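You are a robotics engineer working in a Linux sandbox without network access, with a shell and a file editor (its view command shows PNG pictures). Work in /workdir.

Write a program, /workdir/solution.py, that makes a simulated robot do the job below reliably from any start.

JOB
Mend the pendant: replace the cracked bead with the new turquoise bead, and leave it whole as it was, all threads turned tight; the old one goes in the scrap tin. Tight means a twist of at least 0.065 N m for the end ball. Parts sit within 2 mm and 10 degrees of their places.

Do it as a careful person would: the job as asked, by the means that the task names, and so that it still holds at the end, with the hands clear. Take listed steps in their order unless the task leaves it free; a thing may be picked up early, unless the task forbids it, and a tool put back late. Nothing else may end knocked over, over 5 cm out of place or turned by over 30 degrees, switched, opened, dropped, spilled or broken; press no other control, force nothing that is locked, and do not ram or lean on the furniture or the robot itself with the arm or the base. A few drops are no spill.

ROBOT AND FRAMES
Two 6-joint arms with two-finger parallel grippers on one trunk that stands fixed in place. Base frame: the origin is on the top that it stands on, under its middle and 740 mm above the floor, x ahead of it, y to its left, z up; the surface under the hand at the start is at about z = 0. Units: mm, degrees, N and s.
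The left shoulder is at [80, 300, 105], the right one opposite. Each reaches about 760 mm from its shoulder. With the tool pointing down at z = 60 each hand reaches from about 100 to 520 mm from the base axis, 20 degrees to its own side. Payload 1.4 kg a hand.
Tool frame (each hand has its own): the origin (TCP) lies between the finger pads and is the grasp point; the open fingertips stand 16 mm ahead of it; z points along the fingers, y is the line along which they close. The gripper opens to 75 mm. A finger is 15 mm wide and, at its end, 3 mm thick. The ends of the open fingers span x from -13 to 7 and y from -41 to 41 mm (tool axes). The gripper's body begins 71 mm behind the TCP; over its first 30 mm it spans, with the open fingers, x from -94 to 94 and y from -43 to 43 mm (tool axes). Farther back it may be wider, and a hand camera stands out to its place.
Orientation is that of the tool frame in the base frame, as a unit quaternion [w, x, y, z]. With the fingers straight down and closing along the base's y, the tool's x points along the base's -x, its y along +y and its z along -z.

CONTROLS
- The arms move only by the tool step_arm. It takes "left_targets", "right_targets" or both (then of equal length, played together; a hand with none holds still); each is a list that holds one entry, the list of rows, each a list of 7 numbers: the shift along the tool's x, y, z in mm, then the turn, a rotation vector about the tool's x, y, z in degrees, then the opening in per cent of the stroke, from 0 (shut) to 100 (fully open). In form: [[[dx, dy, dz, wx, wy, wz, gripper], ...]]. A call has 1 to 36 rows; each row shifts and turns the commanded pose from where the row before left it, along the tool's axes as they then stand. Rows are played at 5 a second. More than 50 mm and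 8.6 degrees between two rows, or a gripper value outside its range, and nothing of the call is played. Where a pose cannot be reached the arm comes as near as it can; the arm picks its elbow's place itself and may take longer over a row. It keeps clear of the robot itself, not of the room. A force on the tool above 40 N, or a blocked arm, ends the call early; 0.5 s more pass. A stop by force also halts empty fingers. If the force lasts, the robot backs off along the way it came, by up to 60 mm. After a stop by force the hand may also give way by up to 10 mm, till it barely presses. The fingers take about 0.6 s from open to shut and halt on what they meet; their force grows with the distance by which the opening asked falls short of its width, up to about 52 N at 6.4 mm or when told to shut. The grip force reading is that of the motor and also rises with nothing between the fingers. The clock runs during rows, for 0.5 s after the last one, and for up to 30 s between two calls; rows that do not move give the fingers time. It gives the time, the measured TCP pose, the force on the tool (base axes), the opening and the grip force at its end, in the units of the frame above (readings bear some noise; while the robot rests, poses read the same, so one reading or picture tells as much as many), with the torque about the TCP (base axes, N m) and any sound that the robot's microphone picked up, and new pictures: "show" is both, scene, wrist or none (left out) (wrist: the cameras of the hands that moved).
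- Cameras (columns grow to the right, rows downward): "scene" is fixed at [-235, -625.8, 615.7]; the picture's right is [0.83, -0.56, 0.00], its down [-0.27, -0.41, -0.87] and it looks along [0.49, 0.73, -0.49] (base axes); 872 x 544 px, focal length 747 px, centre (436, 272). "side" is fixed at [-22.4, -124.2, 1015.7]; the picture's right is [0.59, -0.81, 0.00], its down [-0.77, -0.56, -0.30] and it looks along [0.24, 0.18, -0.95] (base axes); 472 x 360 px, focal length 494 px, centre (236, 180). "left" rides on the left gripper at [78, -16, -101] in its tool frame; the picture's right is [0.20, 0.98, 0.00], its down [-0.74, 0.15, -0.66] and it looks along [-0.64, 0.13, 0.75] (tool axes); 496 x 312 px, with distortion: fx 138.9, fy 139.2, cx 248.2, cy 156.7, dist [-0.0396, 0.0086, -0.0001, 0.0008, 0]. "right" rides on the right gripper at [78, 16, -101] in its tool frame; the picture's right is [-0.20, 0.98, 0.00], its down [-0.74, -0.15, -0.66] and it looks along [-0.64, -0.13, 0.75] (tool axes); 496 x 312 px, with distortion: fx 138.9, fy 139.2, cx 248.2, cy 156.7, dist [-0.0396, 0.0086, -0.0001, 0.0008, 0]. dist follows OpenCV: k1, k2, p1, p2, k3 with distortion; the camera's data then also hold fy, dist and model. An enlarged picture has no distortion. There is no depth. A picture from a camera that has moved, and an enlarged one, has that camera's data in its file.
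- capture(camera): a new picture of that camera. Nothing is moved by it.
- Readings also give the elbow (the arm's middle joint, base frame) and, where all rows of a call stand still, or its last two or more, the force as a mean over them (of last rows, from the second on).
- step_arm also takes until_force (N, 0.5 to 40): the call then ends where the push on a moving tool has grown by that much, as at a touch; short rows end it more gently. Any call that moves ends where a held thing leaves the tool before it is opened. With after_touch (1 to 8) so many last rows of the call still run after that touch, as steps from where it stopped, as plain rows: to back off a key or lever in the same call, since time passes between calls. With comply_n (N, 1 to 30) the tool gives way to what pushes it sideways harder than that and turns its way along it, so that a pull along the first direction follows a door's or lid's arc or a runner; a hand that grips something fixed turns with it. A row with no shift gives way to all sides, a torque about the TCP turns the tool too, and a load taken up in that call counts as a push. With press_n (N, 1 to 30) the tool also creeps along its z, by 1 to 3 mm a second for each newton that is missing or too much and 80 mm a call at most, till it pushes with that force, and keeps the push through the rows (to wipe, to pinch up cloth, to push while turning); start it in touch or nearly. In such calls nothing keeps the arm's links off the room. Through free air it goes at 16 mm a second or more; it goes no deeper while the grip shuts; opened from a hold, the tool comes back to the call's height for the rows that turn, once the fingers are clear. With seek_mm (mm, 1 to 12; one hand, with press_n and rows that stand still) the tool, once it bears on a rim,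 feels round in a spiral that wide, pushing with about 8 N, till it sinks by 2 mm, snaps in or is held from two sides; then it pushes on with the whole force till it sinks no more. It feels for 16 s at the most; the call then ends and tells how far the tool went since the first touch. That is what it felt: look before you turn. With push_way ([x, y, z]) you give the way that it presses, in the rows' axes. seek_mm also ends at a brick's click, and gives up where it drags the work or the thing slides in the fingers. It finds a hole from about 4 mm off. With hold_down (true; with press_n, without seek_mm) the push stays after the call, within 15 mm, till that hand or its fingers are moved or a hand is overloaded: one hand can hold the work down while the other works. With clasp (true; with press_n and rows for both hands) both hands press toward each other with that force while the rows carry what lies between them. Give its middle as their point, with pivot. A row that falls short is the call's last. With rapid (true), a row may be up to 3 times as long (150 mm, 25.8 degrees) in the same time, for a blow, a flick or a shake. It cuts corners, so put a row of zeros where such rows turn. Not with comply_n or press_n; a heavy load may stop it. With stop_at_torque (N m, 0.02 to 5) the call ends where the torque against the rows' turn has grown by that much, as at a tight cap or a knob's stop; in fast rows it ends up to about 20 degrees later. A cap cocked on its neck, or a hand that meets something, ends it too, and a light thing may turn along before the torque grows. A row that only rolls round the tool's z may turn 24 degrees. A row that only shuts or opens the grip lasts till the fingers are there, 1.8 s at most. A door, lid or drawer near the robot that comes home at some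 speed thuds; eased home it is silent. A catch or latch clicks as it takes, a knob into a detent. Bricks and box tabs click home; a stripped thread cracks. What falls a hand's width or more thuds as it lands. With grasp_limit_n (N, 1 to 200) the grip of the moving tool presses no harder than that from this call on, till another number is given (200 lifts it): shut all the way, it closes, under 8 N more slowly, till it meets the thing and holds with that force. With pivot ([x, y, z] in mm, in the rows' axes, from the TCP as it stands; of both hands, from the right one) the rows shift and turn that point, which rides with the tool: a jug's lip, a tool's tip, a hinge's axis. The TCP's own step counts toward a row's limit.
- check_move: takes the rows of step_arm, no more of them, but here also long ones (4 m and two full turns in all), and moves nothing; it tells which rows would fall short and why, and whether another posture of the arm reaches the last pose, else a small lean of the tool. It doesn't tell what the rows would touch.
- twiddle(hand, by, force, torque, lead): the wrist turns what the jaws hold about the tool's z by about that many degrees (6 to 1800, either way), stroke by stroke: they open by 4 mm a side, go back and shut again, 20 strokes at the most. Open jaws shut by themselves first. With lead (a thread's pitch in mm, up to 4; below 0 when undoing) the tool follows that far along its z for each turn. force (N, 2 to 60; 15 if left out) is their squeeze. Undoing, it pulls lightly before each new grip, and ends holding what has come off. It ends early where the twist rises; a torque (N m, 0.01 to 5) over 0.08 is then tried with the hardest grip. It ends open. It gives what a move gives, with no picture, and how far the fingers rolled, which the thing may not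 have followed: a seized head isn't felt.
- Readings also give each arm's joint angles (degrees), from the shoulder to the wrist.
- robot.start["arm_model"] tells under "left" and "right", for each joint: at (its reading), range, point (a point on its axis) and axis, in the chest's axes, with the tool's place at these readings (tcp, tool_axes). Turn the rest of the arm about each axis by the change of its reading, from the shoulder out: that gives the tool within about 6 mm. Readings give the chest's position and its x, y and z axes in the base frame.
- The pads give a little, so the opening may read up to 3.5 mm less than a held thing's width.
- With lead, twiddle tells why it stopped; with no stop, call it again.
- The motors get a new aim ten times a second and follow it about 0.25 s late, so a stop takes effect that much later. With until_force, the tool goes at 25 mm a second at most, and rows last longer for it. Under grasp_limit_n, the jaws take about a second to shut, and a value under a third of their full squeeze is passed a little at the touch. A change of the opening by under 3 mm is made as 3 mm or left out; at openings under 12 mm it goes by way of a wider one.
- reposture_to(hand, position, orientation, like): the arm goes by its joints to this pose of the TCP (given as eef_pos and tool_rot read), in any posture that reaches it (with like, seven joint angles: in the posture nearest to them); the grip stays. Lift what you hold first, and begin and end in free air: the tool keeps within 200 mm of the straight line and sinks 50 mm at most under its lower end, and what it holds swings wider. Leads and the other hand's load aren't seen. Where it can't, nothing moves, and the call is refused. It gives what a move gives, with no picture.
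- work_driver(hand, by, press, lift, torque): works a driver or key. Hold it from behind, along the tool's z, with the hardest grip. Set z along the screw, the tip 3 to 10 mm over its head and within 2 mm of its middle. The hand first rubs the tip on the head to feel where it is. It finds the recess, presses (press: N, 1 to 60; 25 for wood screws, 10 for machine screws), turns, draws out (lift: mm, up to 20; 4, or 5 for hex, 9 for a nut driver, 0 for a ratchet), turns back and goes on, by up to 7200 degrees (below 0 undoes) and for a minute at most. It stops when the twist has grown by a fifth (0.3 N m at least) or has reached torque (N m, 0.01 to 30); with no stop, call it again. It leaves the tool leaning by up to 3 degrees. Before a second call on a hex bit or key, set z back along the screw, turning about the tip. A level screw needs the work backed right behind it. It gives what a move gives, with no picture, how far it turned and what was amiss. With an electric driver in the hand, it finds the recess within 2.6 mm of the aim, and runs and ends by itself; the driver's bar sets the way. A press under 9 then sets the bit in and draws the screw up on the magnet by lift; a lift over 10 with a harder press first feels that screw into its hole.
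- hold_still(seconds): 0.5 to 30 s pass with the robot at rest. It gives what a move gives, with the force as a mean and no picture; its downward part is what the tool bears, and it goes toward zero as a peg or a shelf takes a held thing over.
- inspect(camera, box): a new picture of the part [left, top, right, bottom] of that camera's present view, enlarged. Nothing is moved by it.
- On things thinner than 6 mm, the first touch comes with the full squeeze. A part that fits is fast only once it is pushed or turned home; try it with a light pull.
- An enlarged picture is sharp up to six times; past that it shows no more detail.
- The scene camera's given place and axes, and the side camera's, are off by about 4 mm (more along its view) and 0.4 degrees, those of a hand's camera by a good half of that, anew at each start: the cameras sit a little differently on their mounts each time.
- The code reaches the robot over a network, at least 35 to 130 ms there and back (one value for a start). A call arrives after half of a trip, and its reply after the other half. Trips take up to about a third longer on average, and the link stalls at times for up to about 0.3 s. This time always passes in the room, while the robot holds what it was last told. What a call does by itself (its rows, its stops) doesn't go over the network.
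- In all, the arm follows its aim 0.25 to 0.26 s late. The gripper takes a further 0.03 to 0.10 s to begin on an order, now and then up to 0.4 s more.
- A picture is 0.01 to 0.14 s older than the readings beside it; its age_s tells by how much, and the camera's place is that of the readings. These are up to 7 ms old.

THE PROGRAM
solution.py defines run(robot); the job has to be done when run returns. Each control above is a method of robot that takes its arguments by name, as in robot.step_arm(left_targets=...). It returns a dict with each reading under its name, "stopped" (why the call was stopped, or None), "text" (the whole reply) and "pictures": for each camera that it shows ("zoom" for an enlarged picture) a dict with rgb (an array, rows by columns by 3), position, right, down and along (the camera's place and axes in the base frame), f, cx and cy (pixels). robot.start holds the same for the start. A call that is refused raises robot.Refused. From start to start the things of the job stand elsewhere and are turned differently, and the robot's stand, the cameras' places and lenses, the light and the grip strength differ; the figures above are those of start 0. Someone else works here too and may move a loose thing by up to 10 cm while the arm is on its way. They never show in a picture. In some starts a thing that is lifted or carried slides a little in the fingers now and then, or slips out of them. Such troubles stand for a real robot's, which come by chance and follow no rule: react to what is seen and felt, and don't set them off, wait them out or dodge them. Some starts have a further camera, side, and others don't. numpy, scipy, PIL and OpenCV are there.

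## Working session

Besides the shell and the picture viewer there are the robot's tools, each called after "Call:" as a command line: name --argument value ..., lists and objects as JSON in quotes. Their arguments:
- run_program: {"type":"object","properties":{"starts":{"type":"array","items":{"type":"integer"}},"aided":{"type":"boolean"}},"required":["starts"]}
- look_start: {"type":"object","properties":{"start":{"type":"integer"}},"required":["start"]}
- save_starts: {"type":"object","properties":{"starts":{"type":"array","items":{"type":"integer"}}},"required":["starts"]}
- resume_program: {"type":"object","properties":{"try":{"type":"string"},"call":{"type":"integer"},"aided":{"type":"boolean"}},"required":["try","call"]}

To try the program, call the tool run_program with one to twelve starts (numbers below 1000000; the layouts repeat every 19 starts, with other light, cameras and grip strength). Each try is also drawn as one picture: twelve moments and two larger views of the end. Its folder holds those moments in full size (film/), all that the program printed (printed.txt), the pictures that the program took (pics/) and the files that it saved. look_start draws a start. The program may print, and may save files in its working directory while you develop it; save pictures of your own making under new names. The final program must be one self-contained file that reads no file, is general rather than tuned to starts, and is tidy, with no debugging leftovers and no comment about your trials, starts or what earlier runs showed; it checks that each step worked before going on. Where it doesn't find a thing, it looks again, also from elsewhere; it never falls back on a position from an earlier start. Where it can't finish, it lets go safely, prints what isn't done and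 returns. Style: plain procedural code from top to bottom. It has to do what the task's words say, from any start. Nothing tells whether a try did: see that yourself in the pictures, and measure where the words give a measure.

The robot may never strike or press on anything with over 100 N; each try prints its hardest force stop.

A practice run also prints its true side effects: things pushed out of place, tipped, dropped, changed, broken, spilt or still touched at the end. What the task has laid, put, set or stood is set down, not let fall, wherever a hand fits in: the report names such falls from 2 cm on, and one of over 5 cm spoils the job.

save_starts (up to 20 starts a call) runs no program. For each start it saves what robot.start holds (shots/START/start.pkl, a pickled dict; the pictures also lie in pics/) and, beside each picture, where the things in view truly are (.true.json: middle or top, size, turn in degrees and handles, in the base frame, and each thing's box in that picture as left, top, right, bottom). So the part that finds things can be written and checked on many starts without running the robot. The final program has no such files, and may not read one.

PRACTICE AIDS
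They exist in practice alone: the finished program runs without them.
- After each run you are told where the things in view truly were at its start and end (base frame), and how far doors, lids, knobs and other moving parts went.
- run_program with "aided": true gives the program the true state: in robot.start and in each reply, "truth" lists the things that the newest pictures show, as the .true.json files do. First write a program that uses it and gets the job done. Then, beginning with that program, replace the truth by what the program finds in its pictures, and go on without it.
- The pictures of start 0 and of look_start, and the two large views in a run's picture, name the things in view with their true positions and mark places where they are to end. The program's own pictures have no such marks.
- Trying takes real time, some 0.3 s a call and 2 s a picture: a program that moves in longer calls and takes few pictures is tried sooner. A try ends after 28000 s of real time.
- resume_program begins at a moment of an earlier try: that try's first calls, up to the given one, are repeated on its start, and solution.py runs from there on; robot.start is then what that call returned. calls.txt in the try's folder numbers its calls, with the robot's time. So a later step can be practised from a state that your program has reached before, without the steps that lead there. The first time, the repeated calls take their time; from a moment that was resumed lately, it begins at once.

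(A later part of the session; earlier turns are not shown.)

```bash
cd /workdir && grep -n -E '^## (pin|drift|hold|on pin)|set_on_pin|thread_on' runs/039_start4/moves.txt | cut -c1-230 | head -150
```

```text
399:## hold fit True
400:## hold end ball None [-0.7   0.32  8.31] was [0.   0.   8.31] size 15.32 y 6.31 12.2
458:## hold fit True
459:## hold amber bead 112.0 [-0.09  0.09  7.82] was [-0.1  -0.    7.82] size 8.25 y 7.25 17.8
467:## hold fit True
468:## hold amber bead None [-0.1   0.14  7.82] was [-0.09  0.09  7.82] size 8.54 y 6.96 17.8
537:## hold fit True
538:## hold cracked bead 94.5 [-0.45  0.03  6.77] was [-0.01  0.    6.74] size 8.22 y 6.56 21.7
551:## hold fit True
552:## hold cracked bead None [-0.5   0.    6.77] was [-0.45  0.03  6.77] size 8.3 y 6.76 21.7
602:460.0 set_fingers<open_round<take<thread_on 2 p [437.72 114.21 171.64] aim-p [ 1.29  2.04 -4.07] slack [-0.37  0.4   0.32 -0.14 -0.18 -0.24] j6 0 F[-0.5, 0.4, -0.7] Tz-0.01 gap36.8 g0.1 
605:466.4 travel<take<thread_on 20 p [577.12  46.32  58.08] aim-p [-1.34  3.13 -9.28] slack [-0.2   0.21  1.4  -0.62  0.03 -0.22] j6 -7 F[-0.7, -0.2, 0.7] Tz-0.05 gap36.8 g0.3 
608:468.5 line_to<take<thread_on 6 p [572.71  46.08  34.17] aim-p [ 1.55 -2.77 11.25] slack [ 0.27 -1.4   0.59 -0.83  0.43  0.47] j6 -6 F[2.4, -0.7, 0.2] Tz-0.05 gap36.8 g0.0 
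611:469.7 line_to<take<thread_on 2 p [574.74  45.86  31.26] aim-p [ 1.19 -1.12  6.17] slack [ 0.07 -0.76  0.32 -0.48  0.14  0.28] j6 -6 F[2.3, -0.9, -0.3] Tz-0.02 gap36.8 g0.1 
616:471.8 feel<touch_floor<take<thread_on 2 p [575.06  45.47  31.23] aim-p [-0.8   0.07 -4.  ] slack [0.06 0.4  0.01 0.04 0.19 0.28] j6 -6 F[0.8, 0.1, -0.2] Tz-0.01 gap36.8 g0.1 
619:472.9 feel<touch_floor<take<thread_on 2 p [574.94  45.51  31.  ] aim-p [-0.87  0.12 -5.27] slack [ 0.06  0.55 -0.01  0.03  0.19  0.28] j6 -6 F[-0.4, 0.1, 0.5] Tz0.01 gap36.8 g0.1 
622:473.9 feel<touch_floor<take<thread_on 2 p [575.04  45.48  30.81] aim-p [-1.17  0.25 -6.57] slack [ 0.06  0.69 -0.04  0.09  0.19  0.28] j6 -6 F[0.1, -0.1, 0.9] Tz-0.03 gap36.8 g0.0 
625:474.9 feel<touch_floor<take<thread_on 2 p [575.32  45.34  30.3 ] aim-p [-1.64  0.48 -7.56] slack [ 0.06  0.82 -0.14  0.27  0.19  0.28] j6 -6 F[-0.3, 0.2, 0.0] Tz0.03 gap36.8 g0.1 
628:476.0 feel<touch_floor<take<thread_on 2 p [575.26  45.38  28.91] aim-p [-1.79  0.54 -7.67] slack [ 0.06  0.98 -0.45  0.57  0.18  0.28] j6 -6 F[-0.1, -0.6, 0.3] Tz0.01 gap36.8 g0.0 
631:477.0 feel<touch_floor<take<thread_on 2 p [574.93  45.47  28.13] aim-p [-1.66  0.54 -8.39] slack [0.06 0.82 0.05 0.09 0.21 0.28] j6 -6 F[-0.1, -0.7, -0.5] Tz-0.02 gap36.8 g0.0 
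634:478.0 feel<touch_floor<take<thread_on 2 p [575.1   45.37  28.  ] aim-p [-2.04  0.74 -9.76] slack [0.06 0.93 0.1  0.1  0.21 0.28] j6 -6 F[-0.9, 0.2, 1.1] Tz0.0 gap36.8 g0.0 
637:479.1 feel<touch_floor<take<thread_on 2 p [574.77  45.53  26.29] aim-p [-1.93  0.69 -9.54] slack [ 0.06  1.08 -0.25  0.36  0.21  0.28] j6 -6 F[0.1, 0.3, 0.5] Tz0.0 gap36.8 g0.0 
640:480.1 feel<touch_floor<take<thread_on 2 p [574.72  45.6   24.15] aim-p [-2.1   0.73 -8.89] slack [ 0.06  0.9  -0.02  0.23  0.2   0.28] j6 -6 F[-0.9, 0.1, 0.1] Tz0.0 gap36.8 g0.1 
643:481.1 feel<touch_floor<take<thread_on 2 p [574.76  45.54  23.87] aim-p [ -2.35   0.89 -10.11] slack [ 0.06  1.01 -0.    0.24  0.21  0.28] j6 -6 F[-0.1, 1.1, -0.4] Tz0.01 gap36.8 g0.1 
646:482.1 feel<touch_floor<take<thread_on 2 p [574.78  45.5   22.73] aim-p [ -2.6    1.04 -10.46] slack [ 0.06  0.82  0.46 -0.1   0.22  0.28] j6 -6 F[-2.1, 1.3, 1.0] Tz0.0 gap36.8 g0.0 
649:483.2 feel<touch_floor<take<thread_on 2 p [574.85  45.47  22.86] aim-p [ -2.9    1.18 -12.09] slack [ 0.06  0.97  0.48 -0.09  0.22  0.28] j6 -6 F[0.6, 0.4, 2.7] Tz-0.06 gap36.8 g0.1 
652:484.2 feel<touch_floor<take<thread_on 2 p [574.23  45.77  21.89] aim-p [ -2.51   0.98 -12.6 ] slack [ 0.06  1.17  0.23 -0.03  0.21  0.28] j6 -6 F[1.2, -0.3, 4.0] Tz-0.03 gap36.8 g0.0 
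655:485.2 feel<touch_floor<take<thread_on 2 p [574.63  45.8   22.05] aim-p [ -3.14   1.08 -14.26] slack [ 0.06  1.28  0.34 -0.04  0.15  0.28] j6 -6 F[-3.9, 1.1, 1.3] Tz-0.01 gap36.8 g0.4 
658:486.2 relax<touch_floor<take<thread_on 1 p [575.47  45.27  23.57] aim-p [-2.13  0.76 -6.49] slack [ 0.06  0.32  0.63 -0.2   0.19  0.23] j6 -6 F[1.2, -1.3, 2.6] Tz-0.04 gap36.8 g0.1 
664:489.2 line_to<take<thread_on 4 p [570.36  47.66  23.41] aim-p [1.63 0.31 7.5 ] slack [-0.06 -0.63 -0.29  0.18  0.16  0.13] j6 -6 F[4.1, -2.4, 0.2] Tz0.0 gap36.8 g0.1 
667:490.2 settle_at<take<thread_on 1 p [570.18  47.69  23.41] aim-p [2.7  0.49 9.36] slack [-0.12 -0.75 -0.38  0.1   0.13  0.04] j6 -6 F[-1.7, 1.1, -0.3] Tz-0.01 gap36.8 g0.0 
669:491.1 settle_at<take<thread_on 1 p [571.72  47.05  26.49] aim-p [2.13 1.35 8.  ] slack [-0.19 -0.66 -0.35  0.24  0.07 -0.05] j6 -6 F[-0.7, -0.7, -0.5] Tz-0.02 gap36.8 g0.1 
671:491.9 settle_at<take<thread_on 1 p [571.18  47.16  25.91] aim-p [2.24 2.03 7.34] slack [-0.25 -0.61 -0.33  0.26  0.07 -0.13] j6 -6 F[-1.6, -0.2, -0.6] Tz0.01 gap36.8 g0.1 
673:492.7 relax<settle_at<take<thread_on 1 p [571.26  47.24  25.34] aim-p [1.5  1.73 5.37] slack [-0.2  -0.41 -0.33  0.34  0.04 -0.13] j6 -6 F[-0.7, 0.4, -0.4] Tz0.0 gap36.8 g0.1 
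677:494.4 set_fingers<close_on<take<thread_on 2 p [571.19  47.29  25.45] aim-p [1.57 1.68 5.26] slack [-0.2  -0.38 -0.36  0.34  0.03 -0.13] j6 -6 F[0.1, -0.2, 0.2] Tz-0.01 gap21.7 g21.1 
680:## hold fit True
681:## hold turquoise bead None [-0.78  0.   11.83] was [0.29 0.   9.68] size 12.02 y 11.83 21.7
685:501.8 travel<set_on_pin<thread_on 21 p [424.8  158.39 161.84] aim-p [1.35 3.01 3.66] slack [-0.29 -0.34 -0.28  0.12  0.56  0.42] j6 1 F[0.8, 0.6, -1.3] Tz-0.02 gap21.7 g20.6 
689:## hold fit True
690:## hold turquoise bead None [-0.88  0.14 11.83] was [-0.78  0.   11.83] size 14.55 y 10.91 21.7
691:503.8 line_to<set_on_pin<thread_on 5 p [429.83 158.47 146.92] aim-p [ 1.74  1.24 -5.42] slack [-0.15  0.9  -0.07 -0.07  0.33  0.26] j6 1 F[0.1, 0.6, 0.7] Tz-0.02 gap21.7 g21.2 
694:504.8 settle_at<set_on_pin<thread_on 1 p [429.83 158.51 146.84] aim-p [ 1.83 -0.01 -3.2 ] slack [ 0.    0.71 -0.23 -0.08  0.28  0.23] j6 1 F[-0.5, 0.3, 0.2] Tz-0.02 gap21.7 g21.5 
696:505.9 settle_at<set_on_pin<thread_on 1 p [430.37 158.27 147.16] aim-p [ 1.47 -1.07 -2.24] slack [ 0.15  0.67 -0.38  0.05  0.25  0.19] j6 1 F[-0.1, 0.1, -0.3] Tz0.0 gap21.7 g21.2 
698:506.7 settle_at<set_on_pin<thread_on 1 p [430.49 158.18 146.97] aim-p [ 0.92 -2.01 -1.2 ] slack [ 0.3   0.55 -0.44  0.12  0.23  0.16] j6 1 F[-0.5, 0.4, -0.2] Tz0.02 gap21.7 g21.1 
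700:507.5 settle_at<set_on_pin<thread_on 1 p [430.02 157.61 146.82] aim-p [ 0.63 -2.29 -0.34] slack [ 0.34  0.46 -0.51  0.22  0.19  0.12] j6 1 F[-0.3, 0.2, 1.3] Tz-0.01 gap21.7 g21.1 
702:508.4 settle_at<set_on_pin<thread_on 1 p [430.04 157.6  146.89] aim-p [ 0.16 -2.2   0.  ] slack [ 0.36  0.37 -0.48  0.3   0.19  0.08] j6 1 F[-0.2, 0.2, -0.6] Tz-0.01 gap21.7 g21.1 
704:509.2 settle_at<set_on_pin<thread_on 1 p [430.4  157.17 147.24] aim-p [-0.54 -1.63  0.16] slack [ 0.35  0.27 -0.45  0.46  0.26  0.04] j6 1 F[-0.8, -0.8, 0.9] Tz-0.02 gap21.7 g21.1 
706:510.0 settle_at<set_on_pin<thread_on 1 p [430.37 157.08 147.2 ] aim-p [-0.66 -1.22  0.74] slack [ 0.29  0.16 -0.43  0.49  0.21 -0.  ] j6 1 F[-0.8, 0.2, -0.2] Tz-0.01 gap21.7 g21.2 
708:510.9 settle_at<set_on_pin<thread_on 1 p [430.55 156.99 147.49] aim-p [-0.91 -1.1   1.18] slack [ 0.29  0.05 -0.37  0.48  0.22 -0.05] j6 1 F[-0.3, 0.7, -0.3] Tz0.0 gap21.7 g20.7 
710:511.7 settle_at<set_on_pin<thread_on 1 p [430.33 157.07 147.55] aim-p [-0.77 -1.13  1.89] slack [ 0.29 -0.05 -0.37  0.42  0.21 -0.09] j6 1 F[-0.2, 1.0, -0.9] Tz-0.03 gap21.7 g21.7 
712:512.5 relax<settle_at<set_on_pin<thread_on 1 p [430.25 156.9  147.49] aim-p [-0.37 -0.62  1.22] slack [ 0.22 -0.06 -0.19  0.21  0.25 -0.09] j6 1 F[-0.2, 0.3, 0.3] Tz0.03 gap21.7 g21.4 
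715:513.6 feel<set_on_pin<thread_on 2 p [430.62 157.   147.14] aim-p [-0.06 -1.   -5.33] slack [ 0.05  0.85 -0.09  0.16 -0.22 -0.09] j6 1 F[-1.3, 1.5, -0.1] Tz0.03 gap21.7 g20.8 
718:514.6 feel<set_on_pin<thread_on 2 p [430.35 156.6  146.97] aim-p [ 0.34 -0.64 -6.66] slack [-0.05  1.09 -0.13  0.17 -0.31 -0.09] j6 1 F[-0.4, 0.8, 0.4] Tz0.0 gap21.7 g21.0 
721:515.6 feel<set_on_pin<thread_on 2 p [431.55 156.12 147.34] aim-p [-0.73 -0.21 -8.53] slack [-0.05  0.9   0.48 -0.16 -0.3  -0.09] j6 1 F[-0.2, -0.1, 0.3] Tz0.0 gap21.7 g20.7 
724:516.7 feel<set_on_pin<thread_on 2 p [431.38 156.18 146.87] aim-p [-0.44 -0.33 -9.56] slack [-0.05  1.14  0.37 -0.11 -0.3  -0.09] j6 1 F[0.2, -0.2, 2.2] Tz0.01 gap21.7 g20.7 
727:517.7 feel<set_on_pin<thread_on 2 p [432.09 156.   146.88] aim-p [ -1.04  -0.19 -11.08] slack [-0.05  1.21  0.55 -0.12 -0.33 -0.09] j6 1 F[-1.0, 0.9, 1.1] Tz-0.01 gap21.7 g21.2 
730:518.5 relax<set_on_pin<thread_on 1 p [432.17 155.87 147.25] aim-p [-0.46 -0.17 -4.18] slack [ 0.    0.43  0.24 -0.07 -0.13 -0.09] j6 1 F[0.7, -0.1, 1.3] Tz0.01 gap21.7 g21.9 
732:## drift turquoise bead -3.13 2.14
733:## pin turquoise bead [0, 0, 0] [-3.77 -0.41 -1.36]
735:## hold fit True
736:## hold turquoise bead 134.5 [-5.86  1.21 18.55] was [-0.88  0.14 11.83] size 14.4 y 10.7 21.7
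737:519.7 line_to<set_on_pin<thread_on 2 p [432.19 155.36 149.07] aim-p [ 0.74  1.55 -1.17] slack [-0.44  0.4  -0.34  0.37 -0.5  -0.12] j6 1 F[-1.0, 0.1, -1.1] Tz0.01 gap21.7 g21.4 
739:520.8 line_to<set_on_pin<thread_on 2 p [430.14 156.96 149.22] aim-p [-0.23  1.71  2.27] slack [-0.34 -0.79  0.64 -0.56 -0.39 -0.4 ] j6 1 F[0.4, 0.0, 0.0] Tz0.03 gap21.7 g21.4 
742:521.8 settle_at<set_on_pin<thread_on 1 p [430.36 156.93 149.21] aim-p [-0.3   1.57  2.29] slack [-0.3  -0.66  0.43 -0.32 -0.36 -0.42] j6 1 F[1.6, -0.6, 1.0] Tz-0.01 gap21.7 g21.0 
744:522.7 settle_at<set_on_pin<thread_on 1 p [429.5  157.4  147.68] aim-p [0.57 1.08 3.12] slack [-0.29 -0.44 -0.   -0.12 -0.35 -0.26] j6 0 F[1.1, -0.7, 1.4] Tz0.0 gap21.7 g21.1 
746:523.6 settle_at<set_on_pin<thread_on 1 p [429.52 157.41 147.58] aim-p [1.18 0.68 3.67] slack [-0.29 -0.41 -0.12 -0.18 -0.38 -0.19] j6 1 F[-0.2, 0.1, -0.2] Tz0.01 gap21.7 g21.4 
748:524.4 settle_at<set_on_pin<thread_on 1 p [430.15 157.02 147.68] aim-p [1.18 0.74 4.12] slack [-0.21 -0.34 -0.32  0.03 -0.16 -0.12] j6 1 F[0.3, 0.1, 0.7] Tz0.02 gap21.7 g20.8 
750:525.2 relax<settle_at<set_on_pin<thread_on 1 p [430.12 157.04 147.8 ] aim-p [0.85 0.85 3.39] slack [-0.21 -0.3  -0.25  0.05 -0.16 -0.12] j6 1 F[1.2, -0.9, 0.5] Tz-0.03 gap21.7 g21.7 
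753:526.3 feel<set_on_pin<thread_on 2 p [430.2  156.84 146.91] aim-p [ 1.66  0.72 -4.24] slack [-0.2   0.91 -0.33  0.16 -0.09 -0.12] j6 1 F[-0.9, 0.3, 1.3] Tz-0.03 gap21.7 g20.9 
756:527.3 feel<set_on_pin<thread_on 2 p [431.09 156.61 147.29] aim-p [ 0.9   0.9  -6.13] slack [-0.15  0.91  0.02  0.01  0.01 -0.12] j6 1 F[-1.3, -0.4, 1.4] Tz0.0 gap21.7 g21.3 
759:528.3 feel<set_on_pin<thread_on 2 p [431.17 156.84 147.2 ] aim-p [ 0.95  0.62 -7.55] slack [-0.15  1.13  0.01  0.01 -0.07 -0.12] j6 0 F[-1.6, 1.3, 2.1] Tz0.03 gap21.7 g21.0 
762:529.4 feel<set_on_pin<thread_on 2 p [431.3  156.79 146.92] aim-p [ 0.95  0.62 -8.78] slack [-0.15  1.3   0.03  0.02 -0.07 -0.12] j6 0 F[-1.4, 0.5, 2.6] Tz0.01 gap21.7 g20.9 
765:530.4 feel<set_on_pin<thread_on 2 p [431.44 156.68 146.75] aim-p [  0.93   0.69 -10.11] slack [-0.15  1.53 -0.03  0.11 -0.05 -0.12] j6 0 F[-1.1, 0.7, 1.1] Tz0.06 gap21.7 g20.6 
768:531.2 relax<set_on_pin<thread_on 1 p [431.66 156.58 147.21] aim-p [ 0.17  0.78 -3.04] slack [-0.12  0.41  0.04  0.06 -0.05 -0.12] j6 0 F[-1.0, 0.0, -0.7] Tz-0.03 gap21.7 g20.7 
770:## drift turquoise bead -3.11 1.6
771:## pin turquoise bead [0, 0, 0] [-2.99  0.12 -1.82]
773:## hold fit True
774:## hold turquoise bead 134.5 [-5.83  1.17 18.53] was [-0.88  0.14 11.83] size 14.68 y 10.93 21.7
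775:532.4 line_to<set_on_pin<thread_on 2 p [431.96 156.3  147.  ] aim-p [-0.14 -0.98 -1.28] slack [ 0.33  0.69 -0.76  0.8   0.55  0.32] j6 1 F[-1.7, 1.1, -0.5] Tz-0.02 gap21.7 g20.7 
777:533.5 line_to<set_on_pin<thread_on 2 p [427.95 157.34 147.82] aim-p [-2.43 -0.07  1.91] slack [ 0.28 -0.52  0.18  0.29  0.37  0.12] j6 1 F[0.6, 0.3, 0.6] Tz-0.04 gap21.7 g20.9 
780:534.5 settle_at<set_on_pin<thread_on 1 p [426.79 158.13 147.22] aim-p [ 0.08 -0.6   2.09] slack [ 0.21 -0.35  0.09 -0.23  0.29 -0.07] j6 1 F[-0.4, 0.7, -0.6] Tz-0.02 gap21.7 g21.6 
782:535.3 settle_at<set_on_pin<thread_on 1 p [427.42 157.93 147.74] aim-p [ 1.96 -0.88  1.76] slack [ 0.16 -0.11 -0.03 -0.53  0.28 -0.25] j6 1 F[0.1, 0.1, 1.7] Tz0.03 gap21.7 g21.6 
784:536.1 settle_at<set_on_pin<thread_on 1 p [428.58 157.75 148.36] aim-p [ 1.99 -0.71  0.51] slack [ 0.11  0.12 -0.12 -0.39  0.22 -0.28] j6 1 F[-0.9, 0.7, -0.6] Tz0.02 gap21.7 g21.4 
786:537.0 settle_at<set_on_pin<thread_on 1 p [428.75 157.63 148.37] aim-p [ 2.36 -0.6  -0.55] slack [ 0.07  0.33 -0.17 -0.38  0.18 -0.38] j6 1 F[-0.9, 0.3, -1.3] Tz0.01 gap21.7 g21.3 
788:537.8 settle_at<set_on_pin<thread_on 1 p [429.12 157.34 148.42] aim-p [ 2.41 -0.23 -1.65] slack [ 0.01  0.52 -0.23 -0.27  0.13 -0.47] j6 1 F[-0.8, 0.7, 1.4] Tz0.0 gap21.7 g21.1 
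790:538.6 settle_at<set_on_pin<thread_on 1 p [430.1  156.99 149.02] aim-p [ 1.62  0.42 -3.29] slack [-0.04  0.67 -0.17 -0.05  0.08 -0.55] j6 1 F[0.9, -0.3, 1.0] Tz0.0 gap21.7 g20.8 
792:539.5 settle_at<set_on_pin<thread_on 1 p [430.24 157.3  147.56] aim-p [ 0.65  0.71 -3.45] slack [-0.1   0.57 -0.07  0.08 -0.06 -0.49] j6 1 F[-0.4, -0.5, -0.9] Tz0.01 gap21.7 g21.3 
794:540.3 settle_at<set_on_pin<thread_on 1 p [430.23 157.37 147.54] aim-p [-0.28  0.96 -3.59] slack [-0.13  0.5  -0.02  0.26 -0.17 -0.51] j6 1 F[-1.3, 0.3, -0.9] Tz-0.01 gap21.7 g21.3 
796:541.1 settle_at<set_on_pin<thread_on 1 p [429.59 156.78 147.39] aim-p [-0.57  1.79 -3.58] slack [-0.16  0.42  0.06  0.31  0.09 -0.14] j6 0 F[-0.6, -0.8, -0.6] Tz0.0 gap21.7 g21.1 
798:542.0 settle_at<set_on_pin<thread_on 1 p [429.29 156.93 147.16] aim-p [-0.55  2.51 -3.35] slack [-0.26  0.38  0.05  0.38  0.12  0.03] j6 0 F[-0.1, 0.4, -0.6] Tz-0.02 gap21.7 g21.8 
800:542.8 settle_at<set_on_pin<thread_on 1 p [429.43 157.13 147.25] aim-p [-0.54  2.99 -3.16] slack [-0.37  0.35  0.05  0.41  0.05  0.1 ] j6 1 F[0.6, -0.5, -0.1] Tz-0.03 gap21.7 g20.9 
802:543.6 settle_at<set_on_pin<thread_on 1 p [429.5  157.5  147.15] aim-p [-0.62  2.62 -2.81] slack [-0.33  0.31  0.02  0.41  0.04  0.21] j6 1 F[-0.6, -1.2, 0.0] Tz0.02 gap21.7 g21.0 
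804:544.5 relax<settle_at<set_on_pin<thread_on 1 p [429.54 157.49 147.18] aim-p [-0.12  1.61 -2.52] slack [-0.22  0.31  0.03  0.2   0.04  0.21] j6 1 F[-0.1, -0.4, -0.8] Tz-0.02 gap21.7 g20.6 
807:545.5 feel<set_on_pin<thread_on 2 p [429.38 157.46 146.67] aim-p [ 0.45  1.47 -6.47] slack [-0.22  0.96 -0.02  0.2   0.07  0.21] j6 0 F[-1.4, -0.7, 1.0] Tz0.03 gap21.7 g21.1 
810:546.5 feel<set_on_pin<thread_on 2 p [429.66 157.48 146.84] aim-p [ 0.29  1.41 -8.14] slack [-0.21  1.02  0.25 -0.02  0.05  0.21] j6 1 F[-1.2, -0.5, 1.3] Tz-0.01 gap21.7 g21.5 
813:547.6 feel<set_on_pin<thread_on 2 p [429.64 157.47 146.75] aim-p [ 0.44  1.37 -9.55] slack [-0.21  1.24  0.24 -0.02  0.06  0.21] j6 1 F[-0.5, -0.3, 2.4] Tz0.01 gap21.7 g20.9 
816:548.6 feel<set_on_pin<thread_on 2 p [429.63 157.49 146.53] aim-p [  0.56   1.31 -10.83] slack [-0.21  1.41  0.29 -0.08  0.05  0.21] j6 0 F[-2.7, -0.2, 1.8] Tz-0.02 gap21.7 g21.4 
819:549.6 feel<set_on_pin<thread_on 2 p [429.75 157.36 146.39] aim-p [  0.55   1.4  -12.19] slack [-0.19  1.23  0.87 -0.67  0.12  0.21] j6 0 F[-2.3, 0.1, 2.6] Tz0.02 gap21.7 g20.5 
822:550.5 relax<set_on_pin<thread_on 1 p [429.91 157.48 146.97] aim-p [ 0.12  1.42 -4.38] slack [-0.19  0.4   0.34 -0.16  0.06  0.16] j6 1 F[-2.4, 0.9, -0.1] Tz0.0 gap21.7 g21.1 
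824:## drift turquoise bead -2.78 0.27
825:## pin turquoise bead [1.4, 0, 0] [-0.88  0.05 -2.72]
827:## hold fit True
828:## hold turquoise bead 134.5 [-5.12  1.03 17.61] was [-0.88  0.14 11.83] size 14.55 y 10.9 21.7
829:551.6 line_to<set_on_pin<thread_on 2 p [430.52 157.54 150.47] aim-p [-0.8   1.41  2.02] slack [-0.25 -0.77  0.63 -0.44 -0.18  0.25] j6 1 F[1.5, -1.0, 0.3] Tz-0.02 gap21.7 g21.2 
831:552.7 line_to<set_on_pin<thread_on 2 p [431.19 156.99 147.62] aim-p [ 3.39 -0.06 -1.93] slack [-0.29  0.83 -0.57 -0.1  -0.41 -0.4 ] j6 1 F[-1.0, -0.3, -0.2] Tz-0.04 gap21.7 g21.0 
834:553.7 settle_at<set_on_pin<thread_on 1 p [432.33 156.55 148.26] aim-p [ 1.45  0.39 -2.13] slack [-0.25  0.48 -0.17 -0.06 -0.38 -0.34] j6 1 F[-0.7, -0.3, -1.6] Tz-0.02 gap21.7 g21.0 
836:554.5 settle_at<set_on_pin<thread_on 1 p [432.38 156.53 148.33] aim-p [ 0.21  0.49 -1.6 ] slack [-0.2   0.29 -0.09  0.13 -0.38 -0.27] j6 1 F[-1.3, -0.1, -0.5] Tz-0.02 gap21.7 g21.4 
838:555.4 settle_at<set_on_pin<thread_on 1 p [432.35 156.56 148.41] aim-p [-1.01  0.55 -1.15] slack [-0.16  0.12 -0.02  0.33 -0.39 -0.21] j6 1 F[-0.3, 0.1, 0.3] Tz-0.02 gap21.7 g21.2 
840:556.2 settle_at<set_on_pin<thread_on 1 p [431.6  155.1  148.26] aim-p [-1.46  2.09 -0.56] slack [-0.11 -0.06  0.04  0.49  0.2  -0.05] j6 0 F[0.6, 0.9, -1.1] Tz-0.04 gap21.7 g20.8 
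842:557.0 settle_at<set_on_pin<thread_on 1 p [431.43 155.35 148.29] aim-p [-1.26  3.07  0.23] slack [-0.2  -0.25  0.14  0.39  0.36  0.  ] j6 0 F[-0.6, -0.3, 1.2] Tz0.03 gap21.7 g21.3 
844:557.9 settle_at<set_on_pin<thread_on 1 p [430.64 157.09 147.7 ] aim-p [-0.63  2.43  1.46] slack [-0.27 -0.4   0.17  0.13  0.07  0.07] j6 0 F[-1.1, -0.2, -1.0] Tz0.0 gap21.7 g21.0 
846:558.7 settle_at<set_on_pin<thread_on 1 p [430.54 156.96 147.78] aim-p [-0.07  2.02  2.53] slack [-0.24 -0.47  0.09  0.02  0.12  0.17] j6 0 F[1.4, 0.2, -0.1] Tz-0.01 gap21.7 g21.1 
848:559.5 settle_at<set_on_pin<thread_on 1 p [430.85 157.38 147.94] aim-p [0.18 1.18 3.45] slack [-0.22 -0.54  0.03 -0.07 -0.05  0.27] j6 1 F[1.3, -0.1, -0.3] Tz-0.02 gap21.7 g21.3 
850:560.4 settle_at<set_on_pin<thread_on 1 p [430.55 156.94 148.63] aim-p [0.73 0.79 3.68] slack [-0.09 -0.49 -0.04 -0.16  0.24  0.39] j6 1 F[0.7, 0.3, -0.4] Tz-0.02 gap21.7 g21.4 
852:561.2 settle_at<set_on_pin<thread_on 1 p [430.56 156.93 148.64] aim-p [1.27 0.41 3.9 ] slack [-0.04 -0.45 -0.08 -0.27  0.31  0.47] j6 1 F[0.6, -0.9, -0.1] Tz0.01 gap21.7 g21.2 
854:562.0 settle_at<set_on_pin<thread_on 1 p [430.96 157.39 148.92] aim-p [ 1.41 -0.43  3.85] slack [ 0.   -0.43 -0.07 -0.39  0.13  0.31] j6 1 F[0.1, 0.1, -0.3] Tz-0.02 gap21.7 g21.4 
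856:562.9 settle_at<set_on_pin<thread_on 1 p [430.86 157.34 148.75] aim-p [ 1.47 -1.16  3.89] slack [ 0.1  -0.39 -0.11 -0.42  0.14  0.3 ] j6 1 F[0.3, 0.5, -0.4] Tz0.01 gap21.7 g20.4 
858:563.7 settle_at<set_on_pin<thread_on 1 p [430.87 157.29 148.76] aim-p [ 1.41 -1.8   3.86] slack [ 0.19 -0.36 -0.14 -0.44  0.12  0.29] j6 1 F[-0.3, 0.3, -0.2] Tz0.0 gap21.7 g21.1 
860:564.5 settle_at<set_on_pin<thread_on 1 p [430.53 156.22 148.91] aim-p [ 1.63 -1.35  3.66] slack [ 0.12 -0.32 -0.14 -0.44  0.11  0.24] j6 1 F[0.1, -0.4, -1.1] Tz0.0 gap21.7 g21.1 
862:565.4 settle_at<set_on_pin<thread_on 1 p [432.91 155.14 150.14] aim-p [-0.53  0.19  2.23] slack [ 0.06 -0.3  -0.09  0.17  0.19  0.2 ] j6 1 F[-1.3, 1.1, -1.3] Tz-0.03 gap21.7 g21.7 
864:566.2 settle_at<set_on_pin<thread_on 1 p [432.05 155.5  149.96] aim-p [-1.47  1.23  1.13] slack [-0.01 -0.38  0.18  0.21  0.24  0.16] j6 1 F[-0.5, -0.1, -0.1] Tz0.0 gap21.7 g20.9 
866:567.0 settle_at<set_on_pin<thread_on 1 p [431.38 155.74 148.88] aim-p [-1.75  2.03  1.1 ] slack [-0.07 -0.39  0.15  0.38  0.3   0.12] j6 1 F[2.0, -0.9, 1.1] Tz-0.02 gap21.7 g21.3 
868:567.9 settle_at<set_on_pin<thread_on 1 p [431.37 155.75 148.88] aim-p [-1.88  2.77  1.12] slack [-0.14 -0.44  0.19  0.43  0.35  0.09] j6 1 F[0.9, -0.6, -0.2] Tz0.02 gap21.7 g21.0 
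870:568.7 settle_at<set_on_pin<thread_on 1 p [430.46 157.02 148.5 ] aim-p [-0.93  2.16  1.6 ] slack [-0.19 -0.46  0.21  0.12  0.15  0.05] j6 1 F[0.6, -1.2, 1.0] Tz0.02 gap21.7 g21.0 
872:569.5 settle_at<set_on_pin<thread_on 1 p [430.62 156.96 148.62] aim-p [-0.45  1.75  1.84] slack [-0.18 -0.44  0.18  0.01  0.08  0.03] j6 1 F[-0.9, 0.8, 0.5] Tz0.01 gap21.7 g21.1 
874:570.3 relax<settle_at<set_on_pin<thread_on 1 p [430.63 156.95 148.63] aim-p [-0.67  1.07  1.46] slack [-0.08 -0.39  0.18  0.01  0.08  0.03] j6 1 F[-0.1, 0.1, -0.8] Tz0.02 gap21.7 g21.1 
877:571.4 feel<set_on_pin<thread_on 2 p [431.19 156.69 147.39] aim-p [-0.32  0.98 -6.33] slack [-0.08  0.86  0.05  0.26  0.1   0.03] j6 1 F[-0.8, 1.0, 0.2] Tz0.01 gap21.7 g20.9 
880:572.4 feel<set_on_pin<thread_on 2 p [431.49 156.59 146.91] aim-p [-0.49  1.02 -7.35] slack [-0.08  0.95  0.12  0.25  0.09  0.03] j6 1 F[-1.1, 1.2, 1.1] Tz0.0 gap21.7 g21.4 
883:573.5 feel<set_on_pin<thread_on 2 p [431.54 156.4  146.69] aim-p [-0.42  1.17 -8.64] slack [-0.08  1.13  0.14  0.25  0.15  0.03] j6 1 F[-2.4, 0.3, 0.7] Tz-0.02 gap21.7 g21.7 
886:574.6 feel<set_on_pin<thread_on 2 p [431.74 156.5  146.47] aim-p [-0.5   1.03 -9.93] slack [-0.08  1.38  0.04  0.38  0.09  0.03] j6 1 F[0.2, -0.1, 2.0] Tz0.0 gap21.7 g21.1 
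889:575.6 feel<set_on_pin<thread_on 2 p [432.53 156.21 146.83] aim-p [ -1.17   1.27 -11.78] slack [-0.08  1.45  0.29  0.33  0.09  0.03] j6 1 F[-0.6, 0.3, 2.6] Tz0.03 gap21.7 g21.4 
892:576.6 feel<set_on_pin<thread_on 2 p [432.3  156.29 146.2 ] aim-p [ -0.83   1.15 -12.66] slack [-0.08  1.68  0.18  0.38  0.09  0.03] j6 1 F[0.3, 0.4, 2.3] Tz-0.01 gap21.7 g21.0 
895:577.5 relax<set_on_pin<thread_on 1 p [432.72 156.14 146.97] aim-p [-0.79  1.09 -4.55] slack [-0.07  0.4   0.31  0.05  0.08  0.03] j6 1 F[0.0, -0.1, 1.0] Tz-0.01 gap21.7 g21.1 
897:## drift turquoise bead -2.83 2.25
898:## pin turquoise bead [-1.4, 0, 0] [-3.89  0.24 -0.93]
900:## hold fit True
901:## hold turquoise bead 134.5 [-5.39  1.12 17.89] was [-0.88  0.14 11.83] size 14.34 y 10.63 21.7
902:578.7 line_to<set_on_pin<thread_on 2 p [432.29 155.19 147.8 ] aim-p [0.78 1.78 2.57] slack [-0.28 -0.02 -0.53  0.48 -0.08 -0.26] j6 1 F[-0.3, -0.4, -0.6] Tz0.05 gap21.7 g21.2 
904:579.7 line_to<set_on_pin<thread_on 2 p [432.11 157.29 150.12] aim-p [-1.03  4.26  1.38] slack [-0.37 -0.98  0.98 -0.51  0.26 -0.4 ] j6 0 F[1.6, -1.2, 1.1] Tz0.04 gap21.7 g20.8 
907:580.7 settle_at<set_on_pin<thread_on 1 p [429.64 158.3  147.41] aim-p [2.15 2.85 4.11] slack [-0.36 -0.36 -0.28 -0.05  0.21 -0.38] j6 0 F[1.4, -0.2, 0.2] Tz-0.02 gap21.7 g20.4 
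909:581.6 settle_at<set_on_pin<thread_on 1 p [429.7  158.42 147.36] aim-p [3.51 2.03 4.89] slack [-0.34 -0.24 -0.5  -0.21  0.2  -0.25] j6 0 F[-0.7, -0.9, 0.5] Tz0.01 gap21.7 g21.3 
911:582.4 settle_at<set_on_pin<thread_on 1 p [432.17 158.33 148.64] aim-p [1.97 1.63 3.55] slack [-0.22 -0.1  -0.52  0.16  0.18 -0.18] j6 0 F[1.7, -0.3, 0.6] Tz0.02 gap21.7 g21.0 
913:583.2 settle_at<set_on_pin<thread_on 1 p [432.15 158.43 148.54] aim-p [0.5  1.39 2.17] slack [-0.16 -0.09 -0.35  0.32  0.1  -0.11] j6 0 F[0.4, -0.1, -0.3] Tz0.03 gap21.7 g21.0 
915:584.0 settle_at<set_on_pin<thread_on 1 p [432.13 158.42 148.48] aim-p [-0.39  0.96  1.8 ] slack [-0.09 -0.08 -0.35  0.5   0.03 -0.03] j6 0 F[1.0, -0.8, 0.1] Tz-0.02 gap21.7 g20.5 
917:584.9 settle_at<set_on_pin<thread_on 1 p [432.13 158.42 148.48] aim-p [-0.72  0.31  1.69] slack [-0.02 -0.07 -0.35  0.51 -0.03  0.05] j6 0 F[1.0, -0.4, 1.5] Tz0.02 gap21.7 g21.4 
919:585.7 settle_at<set_on_pin<thread_on 1 p [430.61 158.98 148.04] aim-p [ 0.55 -0.93  2.03] slack [ 0.04 -0.04 -0.32  0.08 -0.1   0.12] j6 0 F[0.2, 0.5, 0.5] Tz-0.04 gap21.7 g21.7 
921:586.5 settle_at<set_on_pin<thread_on 1 p [430.51 158.28 148.27] aim-p [ 1.26 -1.23  1.89] slack [ 0.11  0.07 -0.38 -0.03  0.08  0.2 ] j6 0 F[-0.4, 0.2, -0.3] Tz0.01 gap21.7 g21.6 
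923:587.4 settle_at<set_on_pin<thread_on 1 p [430.44 158.31 148.11] aim-p [ 1.98 -1.52  1.78] slack [ 0.12  0.2  -0.49 -0.1   0.11  0.25] j6 0 F[-0.5, -0.6, -0.6] Tz-0.04 gap21.7 g21.4 
925:588.2 settle_at<set_on_pin<thread_on 1 p [431.61 157.87 150.08] aim-p [ 1.14 -1.23 -0.94] slack [ 0.14  0.31 -0.14 -0.19  0.15  0.3 ] j6 0 F[-1.9, 0.4, -1.2] Tz0.04 gap21.7 g21.5 
927:589.0 settle_at<set_on_pin<thread_on 1 p [431.52 157.88 149.91] aim-p [ 0.85 -1.12 -2.73] slack [ 0.15  0.5  -0.06 -0.15  0.2   0.36] j6 0 F[-0.9, -0.5, 0.5] Tz-0.01 gap21.7 g21.4 
```

```bash
cd /workdir && grep -n 'SAY\|DEBUG\|FEEL' src/*.py | cut -c1-220
```

```text
src/b_arm.py:204:    SAY('settled', tries, tool_pose(arm)[0] - position, 'vain', jacobian[:3] @ (arm.sent - arm.joints - before), quiet=length(tool_pose(arm)[0] - position) < 2.5)
src/b_arm.py:218:        FEEL(arm, sent, gone)
src/d_measure.py:148:    DEBUG(picture, parts, points, edges, match, tints.mean(), np.percentile(light, 99) - np.median(light), tints, numbers, strength, gaps(x), middle)
src/e_plan.py:64:    SAY('check_move', verdict[:150], quiet=True)
src/f_look.py:105:        SAY('pendant', found, score, bool(fit), quiet=bool(fit))
src/f_look.py:131:        SAY('tour', len(stops), bool(fit), worst_miss, quiet=len(stops) > 9 and bool(fit) and worst_miss < 1.5)
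src/f_look.py:141:    SAY('clamp', job.clamp, job.pendant, quiet=True)
src/f_look.py:167:    SAY('survey', job.leaflet, job.tray, job.tin, place, quiet=True)
src/f_look.py:173:        SAY('tin', found, score, quiet=score > 0.55)
src/f_look.py:183:    SAY('tin again', place - job.tin, score, quiet=score > 0.5 and length((place - job.tin)[:2]) < 15)
src/f_look.py:194:    SAY('on pin?', part.name, fit and (at_height(fit, seat[2]) - seat, fit.distinct), quiet=bool(fit) and fit.distinct and length(at_height(fit, seat[2]) - seat) < 2.5)
src/f_look.py:214:        SAY('tray', tray, score, quiet=True)
src/f_look.py:229:            SAY('part', part.name, found, score, fit and fit.middle, quiet=bool(fit) and score > 0.6)
src/g_act.py:42:    SAY('hold fit', bool(fit), quiet=bool(fit))
src/g_act.py:52:    SAY('hold', arm.held.name, height, hold, 'was', arm.hold, 'size', (lens + sight)[2], 'y', (lens - sight * lens[1] / sight[1])[2], arm.gap, quiet=height is not None or abs(hold[2] - arm.hold[2]) < 2)
src/g_act.py:69:    SAY('floor', (position + FINGERTIPS @ axes.T)[:, 2].min(), job.lying[part][2] - part.half, quiet=True)
src/g_act.py:98:        SAY('take', part.name, roll, lean, room, centre_of(job, part), quiet=True)
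src/g_act.py:148:    SAY('down', part.name, held_centre(arm) - centre, quiet=True)
src/g_act.py:176:        SAY('drift', part.name, depth, drift, quiet=drift < 2.2)
src/g_act.py:177:        SAY('pin', part.name, aside, (held_centre(arm) - pin(job, touch)) @ axes, quiet=depth > 4 and not any(aside))
src/g_act.py:240:            SAY('off', _, quiet=_ == 7)
src/g_act.py:282:            SAY('tight', len(twists), np.array(twists[-10:]), arm.reply[arm.side + "_grip_force"], TR(arm.robot, 'end', 'pen'), quiet=True)
src/g_act.py:284:    SAY('screw', np.array(twists), TR(arm.robot, 'end', 'pen'), quiet=True)
src/h_job.py:38:        SAY('seat', part.name, held_centre(arm) - pin(job, part.seat), quiet=abs(held_centre(arm)[2] - part.seat) < 2.5)
src/h_job.py:103:            SAY(arm.reply['time'], arm.gap, tool_pose(arm)[0], TR(arm.robot, part.name[:3]))
```

```bash
cd /workdir && cat pm.py | head -30; python pm.py 039_start29 530 570 3 1.0; grep -n -E '^## (search|part|tray)' runs/039_start29/moves.txt | cut -c1-200 | tail -40
```

```text
import sys,glob,json,cv2,numpy as np
d='runs/'+sys.argv[1]; t0,t1=map(float,sys.argv[2:4]); c=int(sys.argv[4]); sc=float(sys.argv[5]) if len(sys.argv)>5 else .5
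T=[float(l.split()[1]) for l in open(d+'/calls.txt') if 'inspect' in l]
fs=sorted(glob.glob(d+'/pics/*_zoom.png'),key=lambda f:int(f.split('/')[-1].split('_')[0])); assert len(T)==len(fs),(len(T),len(fs))
ims=[]
for t,f in zip(T,fs):
    if t0<=t<=t1:
        im=cv2.resize(cv2.resize(cv2.imread(f),(496,312)),None,fx=sc,fy=sc,interpolation=cv2.INTER_AREA); cv2.putText(im,'%s %.0f'%(f.split('/')[-1][:3],t),(3,14),0,.5,(0,255,255),1); ims.append(im)
while len(ims)%c: ims.append(ims[0]*0)
cv2.imwrite('tmp/a.png',np.vstack([np.hstack(ims[i:i+c]) for i in range(0,len(ims),c)])); print(len(ims))
6
47:## search 7 green 8 [188.5 100.    0. ] 0.65
515:## search 8 tin 1 [ 247.   -225.     18.75] 0.78
520:## search 9 tin 1 [ 249.  -223.    22.5] 0.77
571:## search 10 tin 1 [ 246.   -226.     18.75] 0.8
579:## search 11 tray 1 [208.5   88.75  71.25] 0.59
580:## tray [208.5   88.75  71.25] 0.59
581:## search 12 green 1 [187.12  99.75   0.  ] 0.79
583:## part turquoise bead [187.12  99.75   0.  ] 0.79 [187.49 100.84  12.93]
785:## search 13 tray 1 [210.14  86.08  72.5 ] 0.61
786:## tray [210.14  86.08  72.5 ] 0.61
787:## search 14 amber 1 [145.26 -46.3    0.  ] 0.19
788:## part amber bead [145.26 -46.3    0.  ] 0.19 False
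789:## search 15 amber 1 [137.76 -38.8    0.  ] 0.0
790:## part amber bead [137.76 -38.8    0.  ] 0.0 False
791:## search 16 amber 1 [149.01 -35.8    0.  ] -0.02
792:## part amber bead [149.01 -35.8    0.  ] -0.02 False
793:## search 17 amber 1 [136.26 -51.55   0.  ] -0.07
794:## part amber bead [136.26 -51.55   0.  ] -0.07 False
795:## search 18 amber 1 [275.01 -20.05   0.  ] -0.11
796:## part amber bead [275.01 -20.05   0.  ] -0.11 False
797:## search 19 amber 1 [170.01  15.2    0.  ] -0.11
798:## part amber bead [170.01  15.2    0.  ] -0.11 False
801:## search 20 tray 1 [210.14  86.08  71.25] 0.39
802:## tray [210.14  86.08  71.25] 0.39
803:## search 21 amber 1 [145.26 -43.3    0.  ] 0.15
804:## part amber bead [145.26 -43.3    0.  ] 0.15 False
805:## search 22 amber 1 [136.26 -38.8    0.  ] 0.03
806:## part amber bead [136.26 -38.8    0.  ] 0.03 False
807:## search 23 amber 1 [148.26 -54.92   0.  ] -0.01
808:## part amber bead [148.26 -54.92   0.  ] -0.01 False
809:## search 24 amber 1 [206.01 -98.8    0.  ] -0.11
810:## part amber bead [206.01 -98.8    0.  ] -0.11 False
811:## search 25 amber 1 [155.01 -40.3    0.  ] -0.03
812:## part amber bead [155.01 -40.3    0.  ] -0.03 False
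813:## search 26 amber 1 [260.01 -16.3    0.  ] -0.11
814:## part amber bead [260.01 -16.3    0.  ] -0.11 False
819:## search 27 tray 1 [208.89  82.33  71.25] 0.6
820:## tray [208.89  82.33  71.25] 0.6
821:## search 28 amber 1 [145.64 -48.17   0.  ] 0.4
823:## part amber bead [145.64 -48.17   0.  ] 0.4 [143.11 -45.18   2.78]
```

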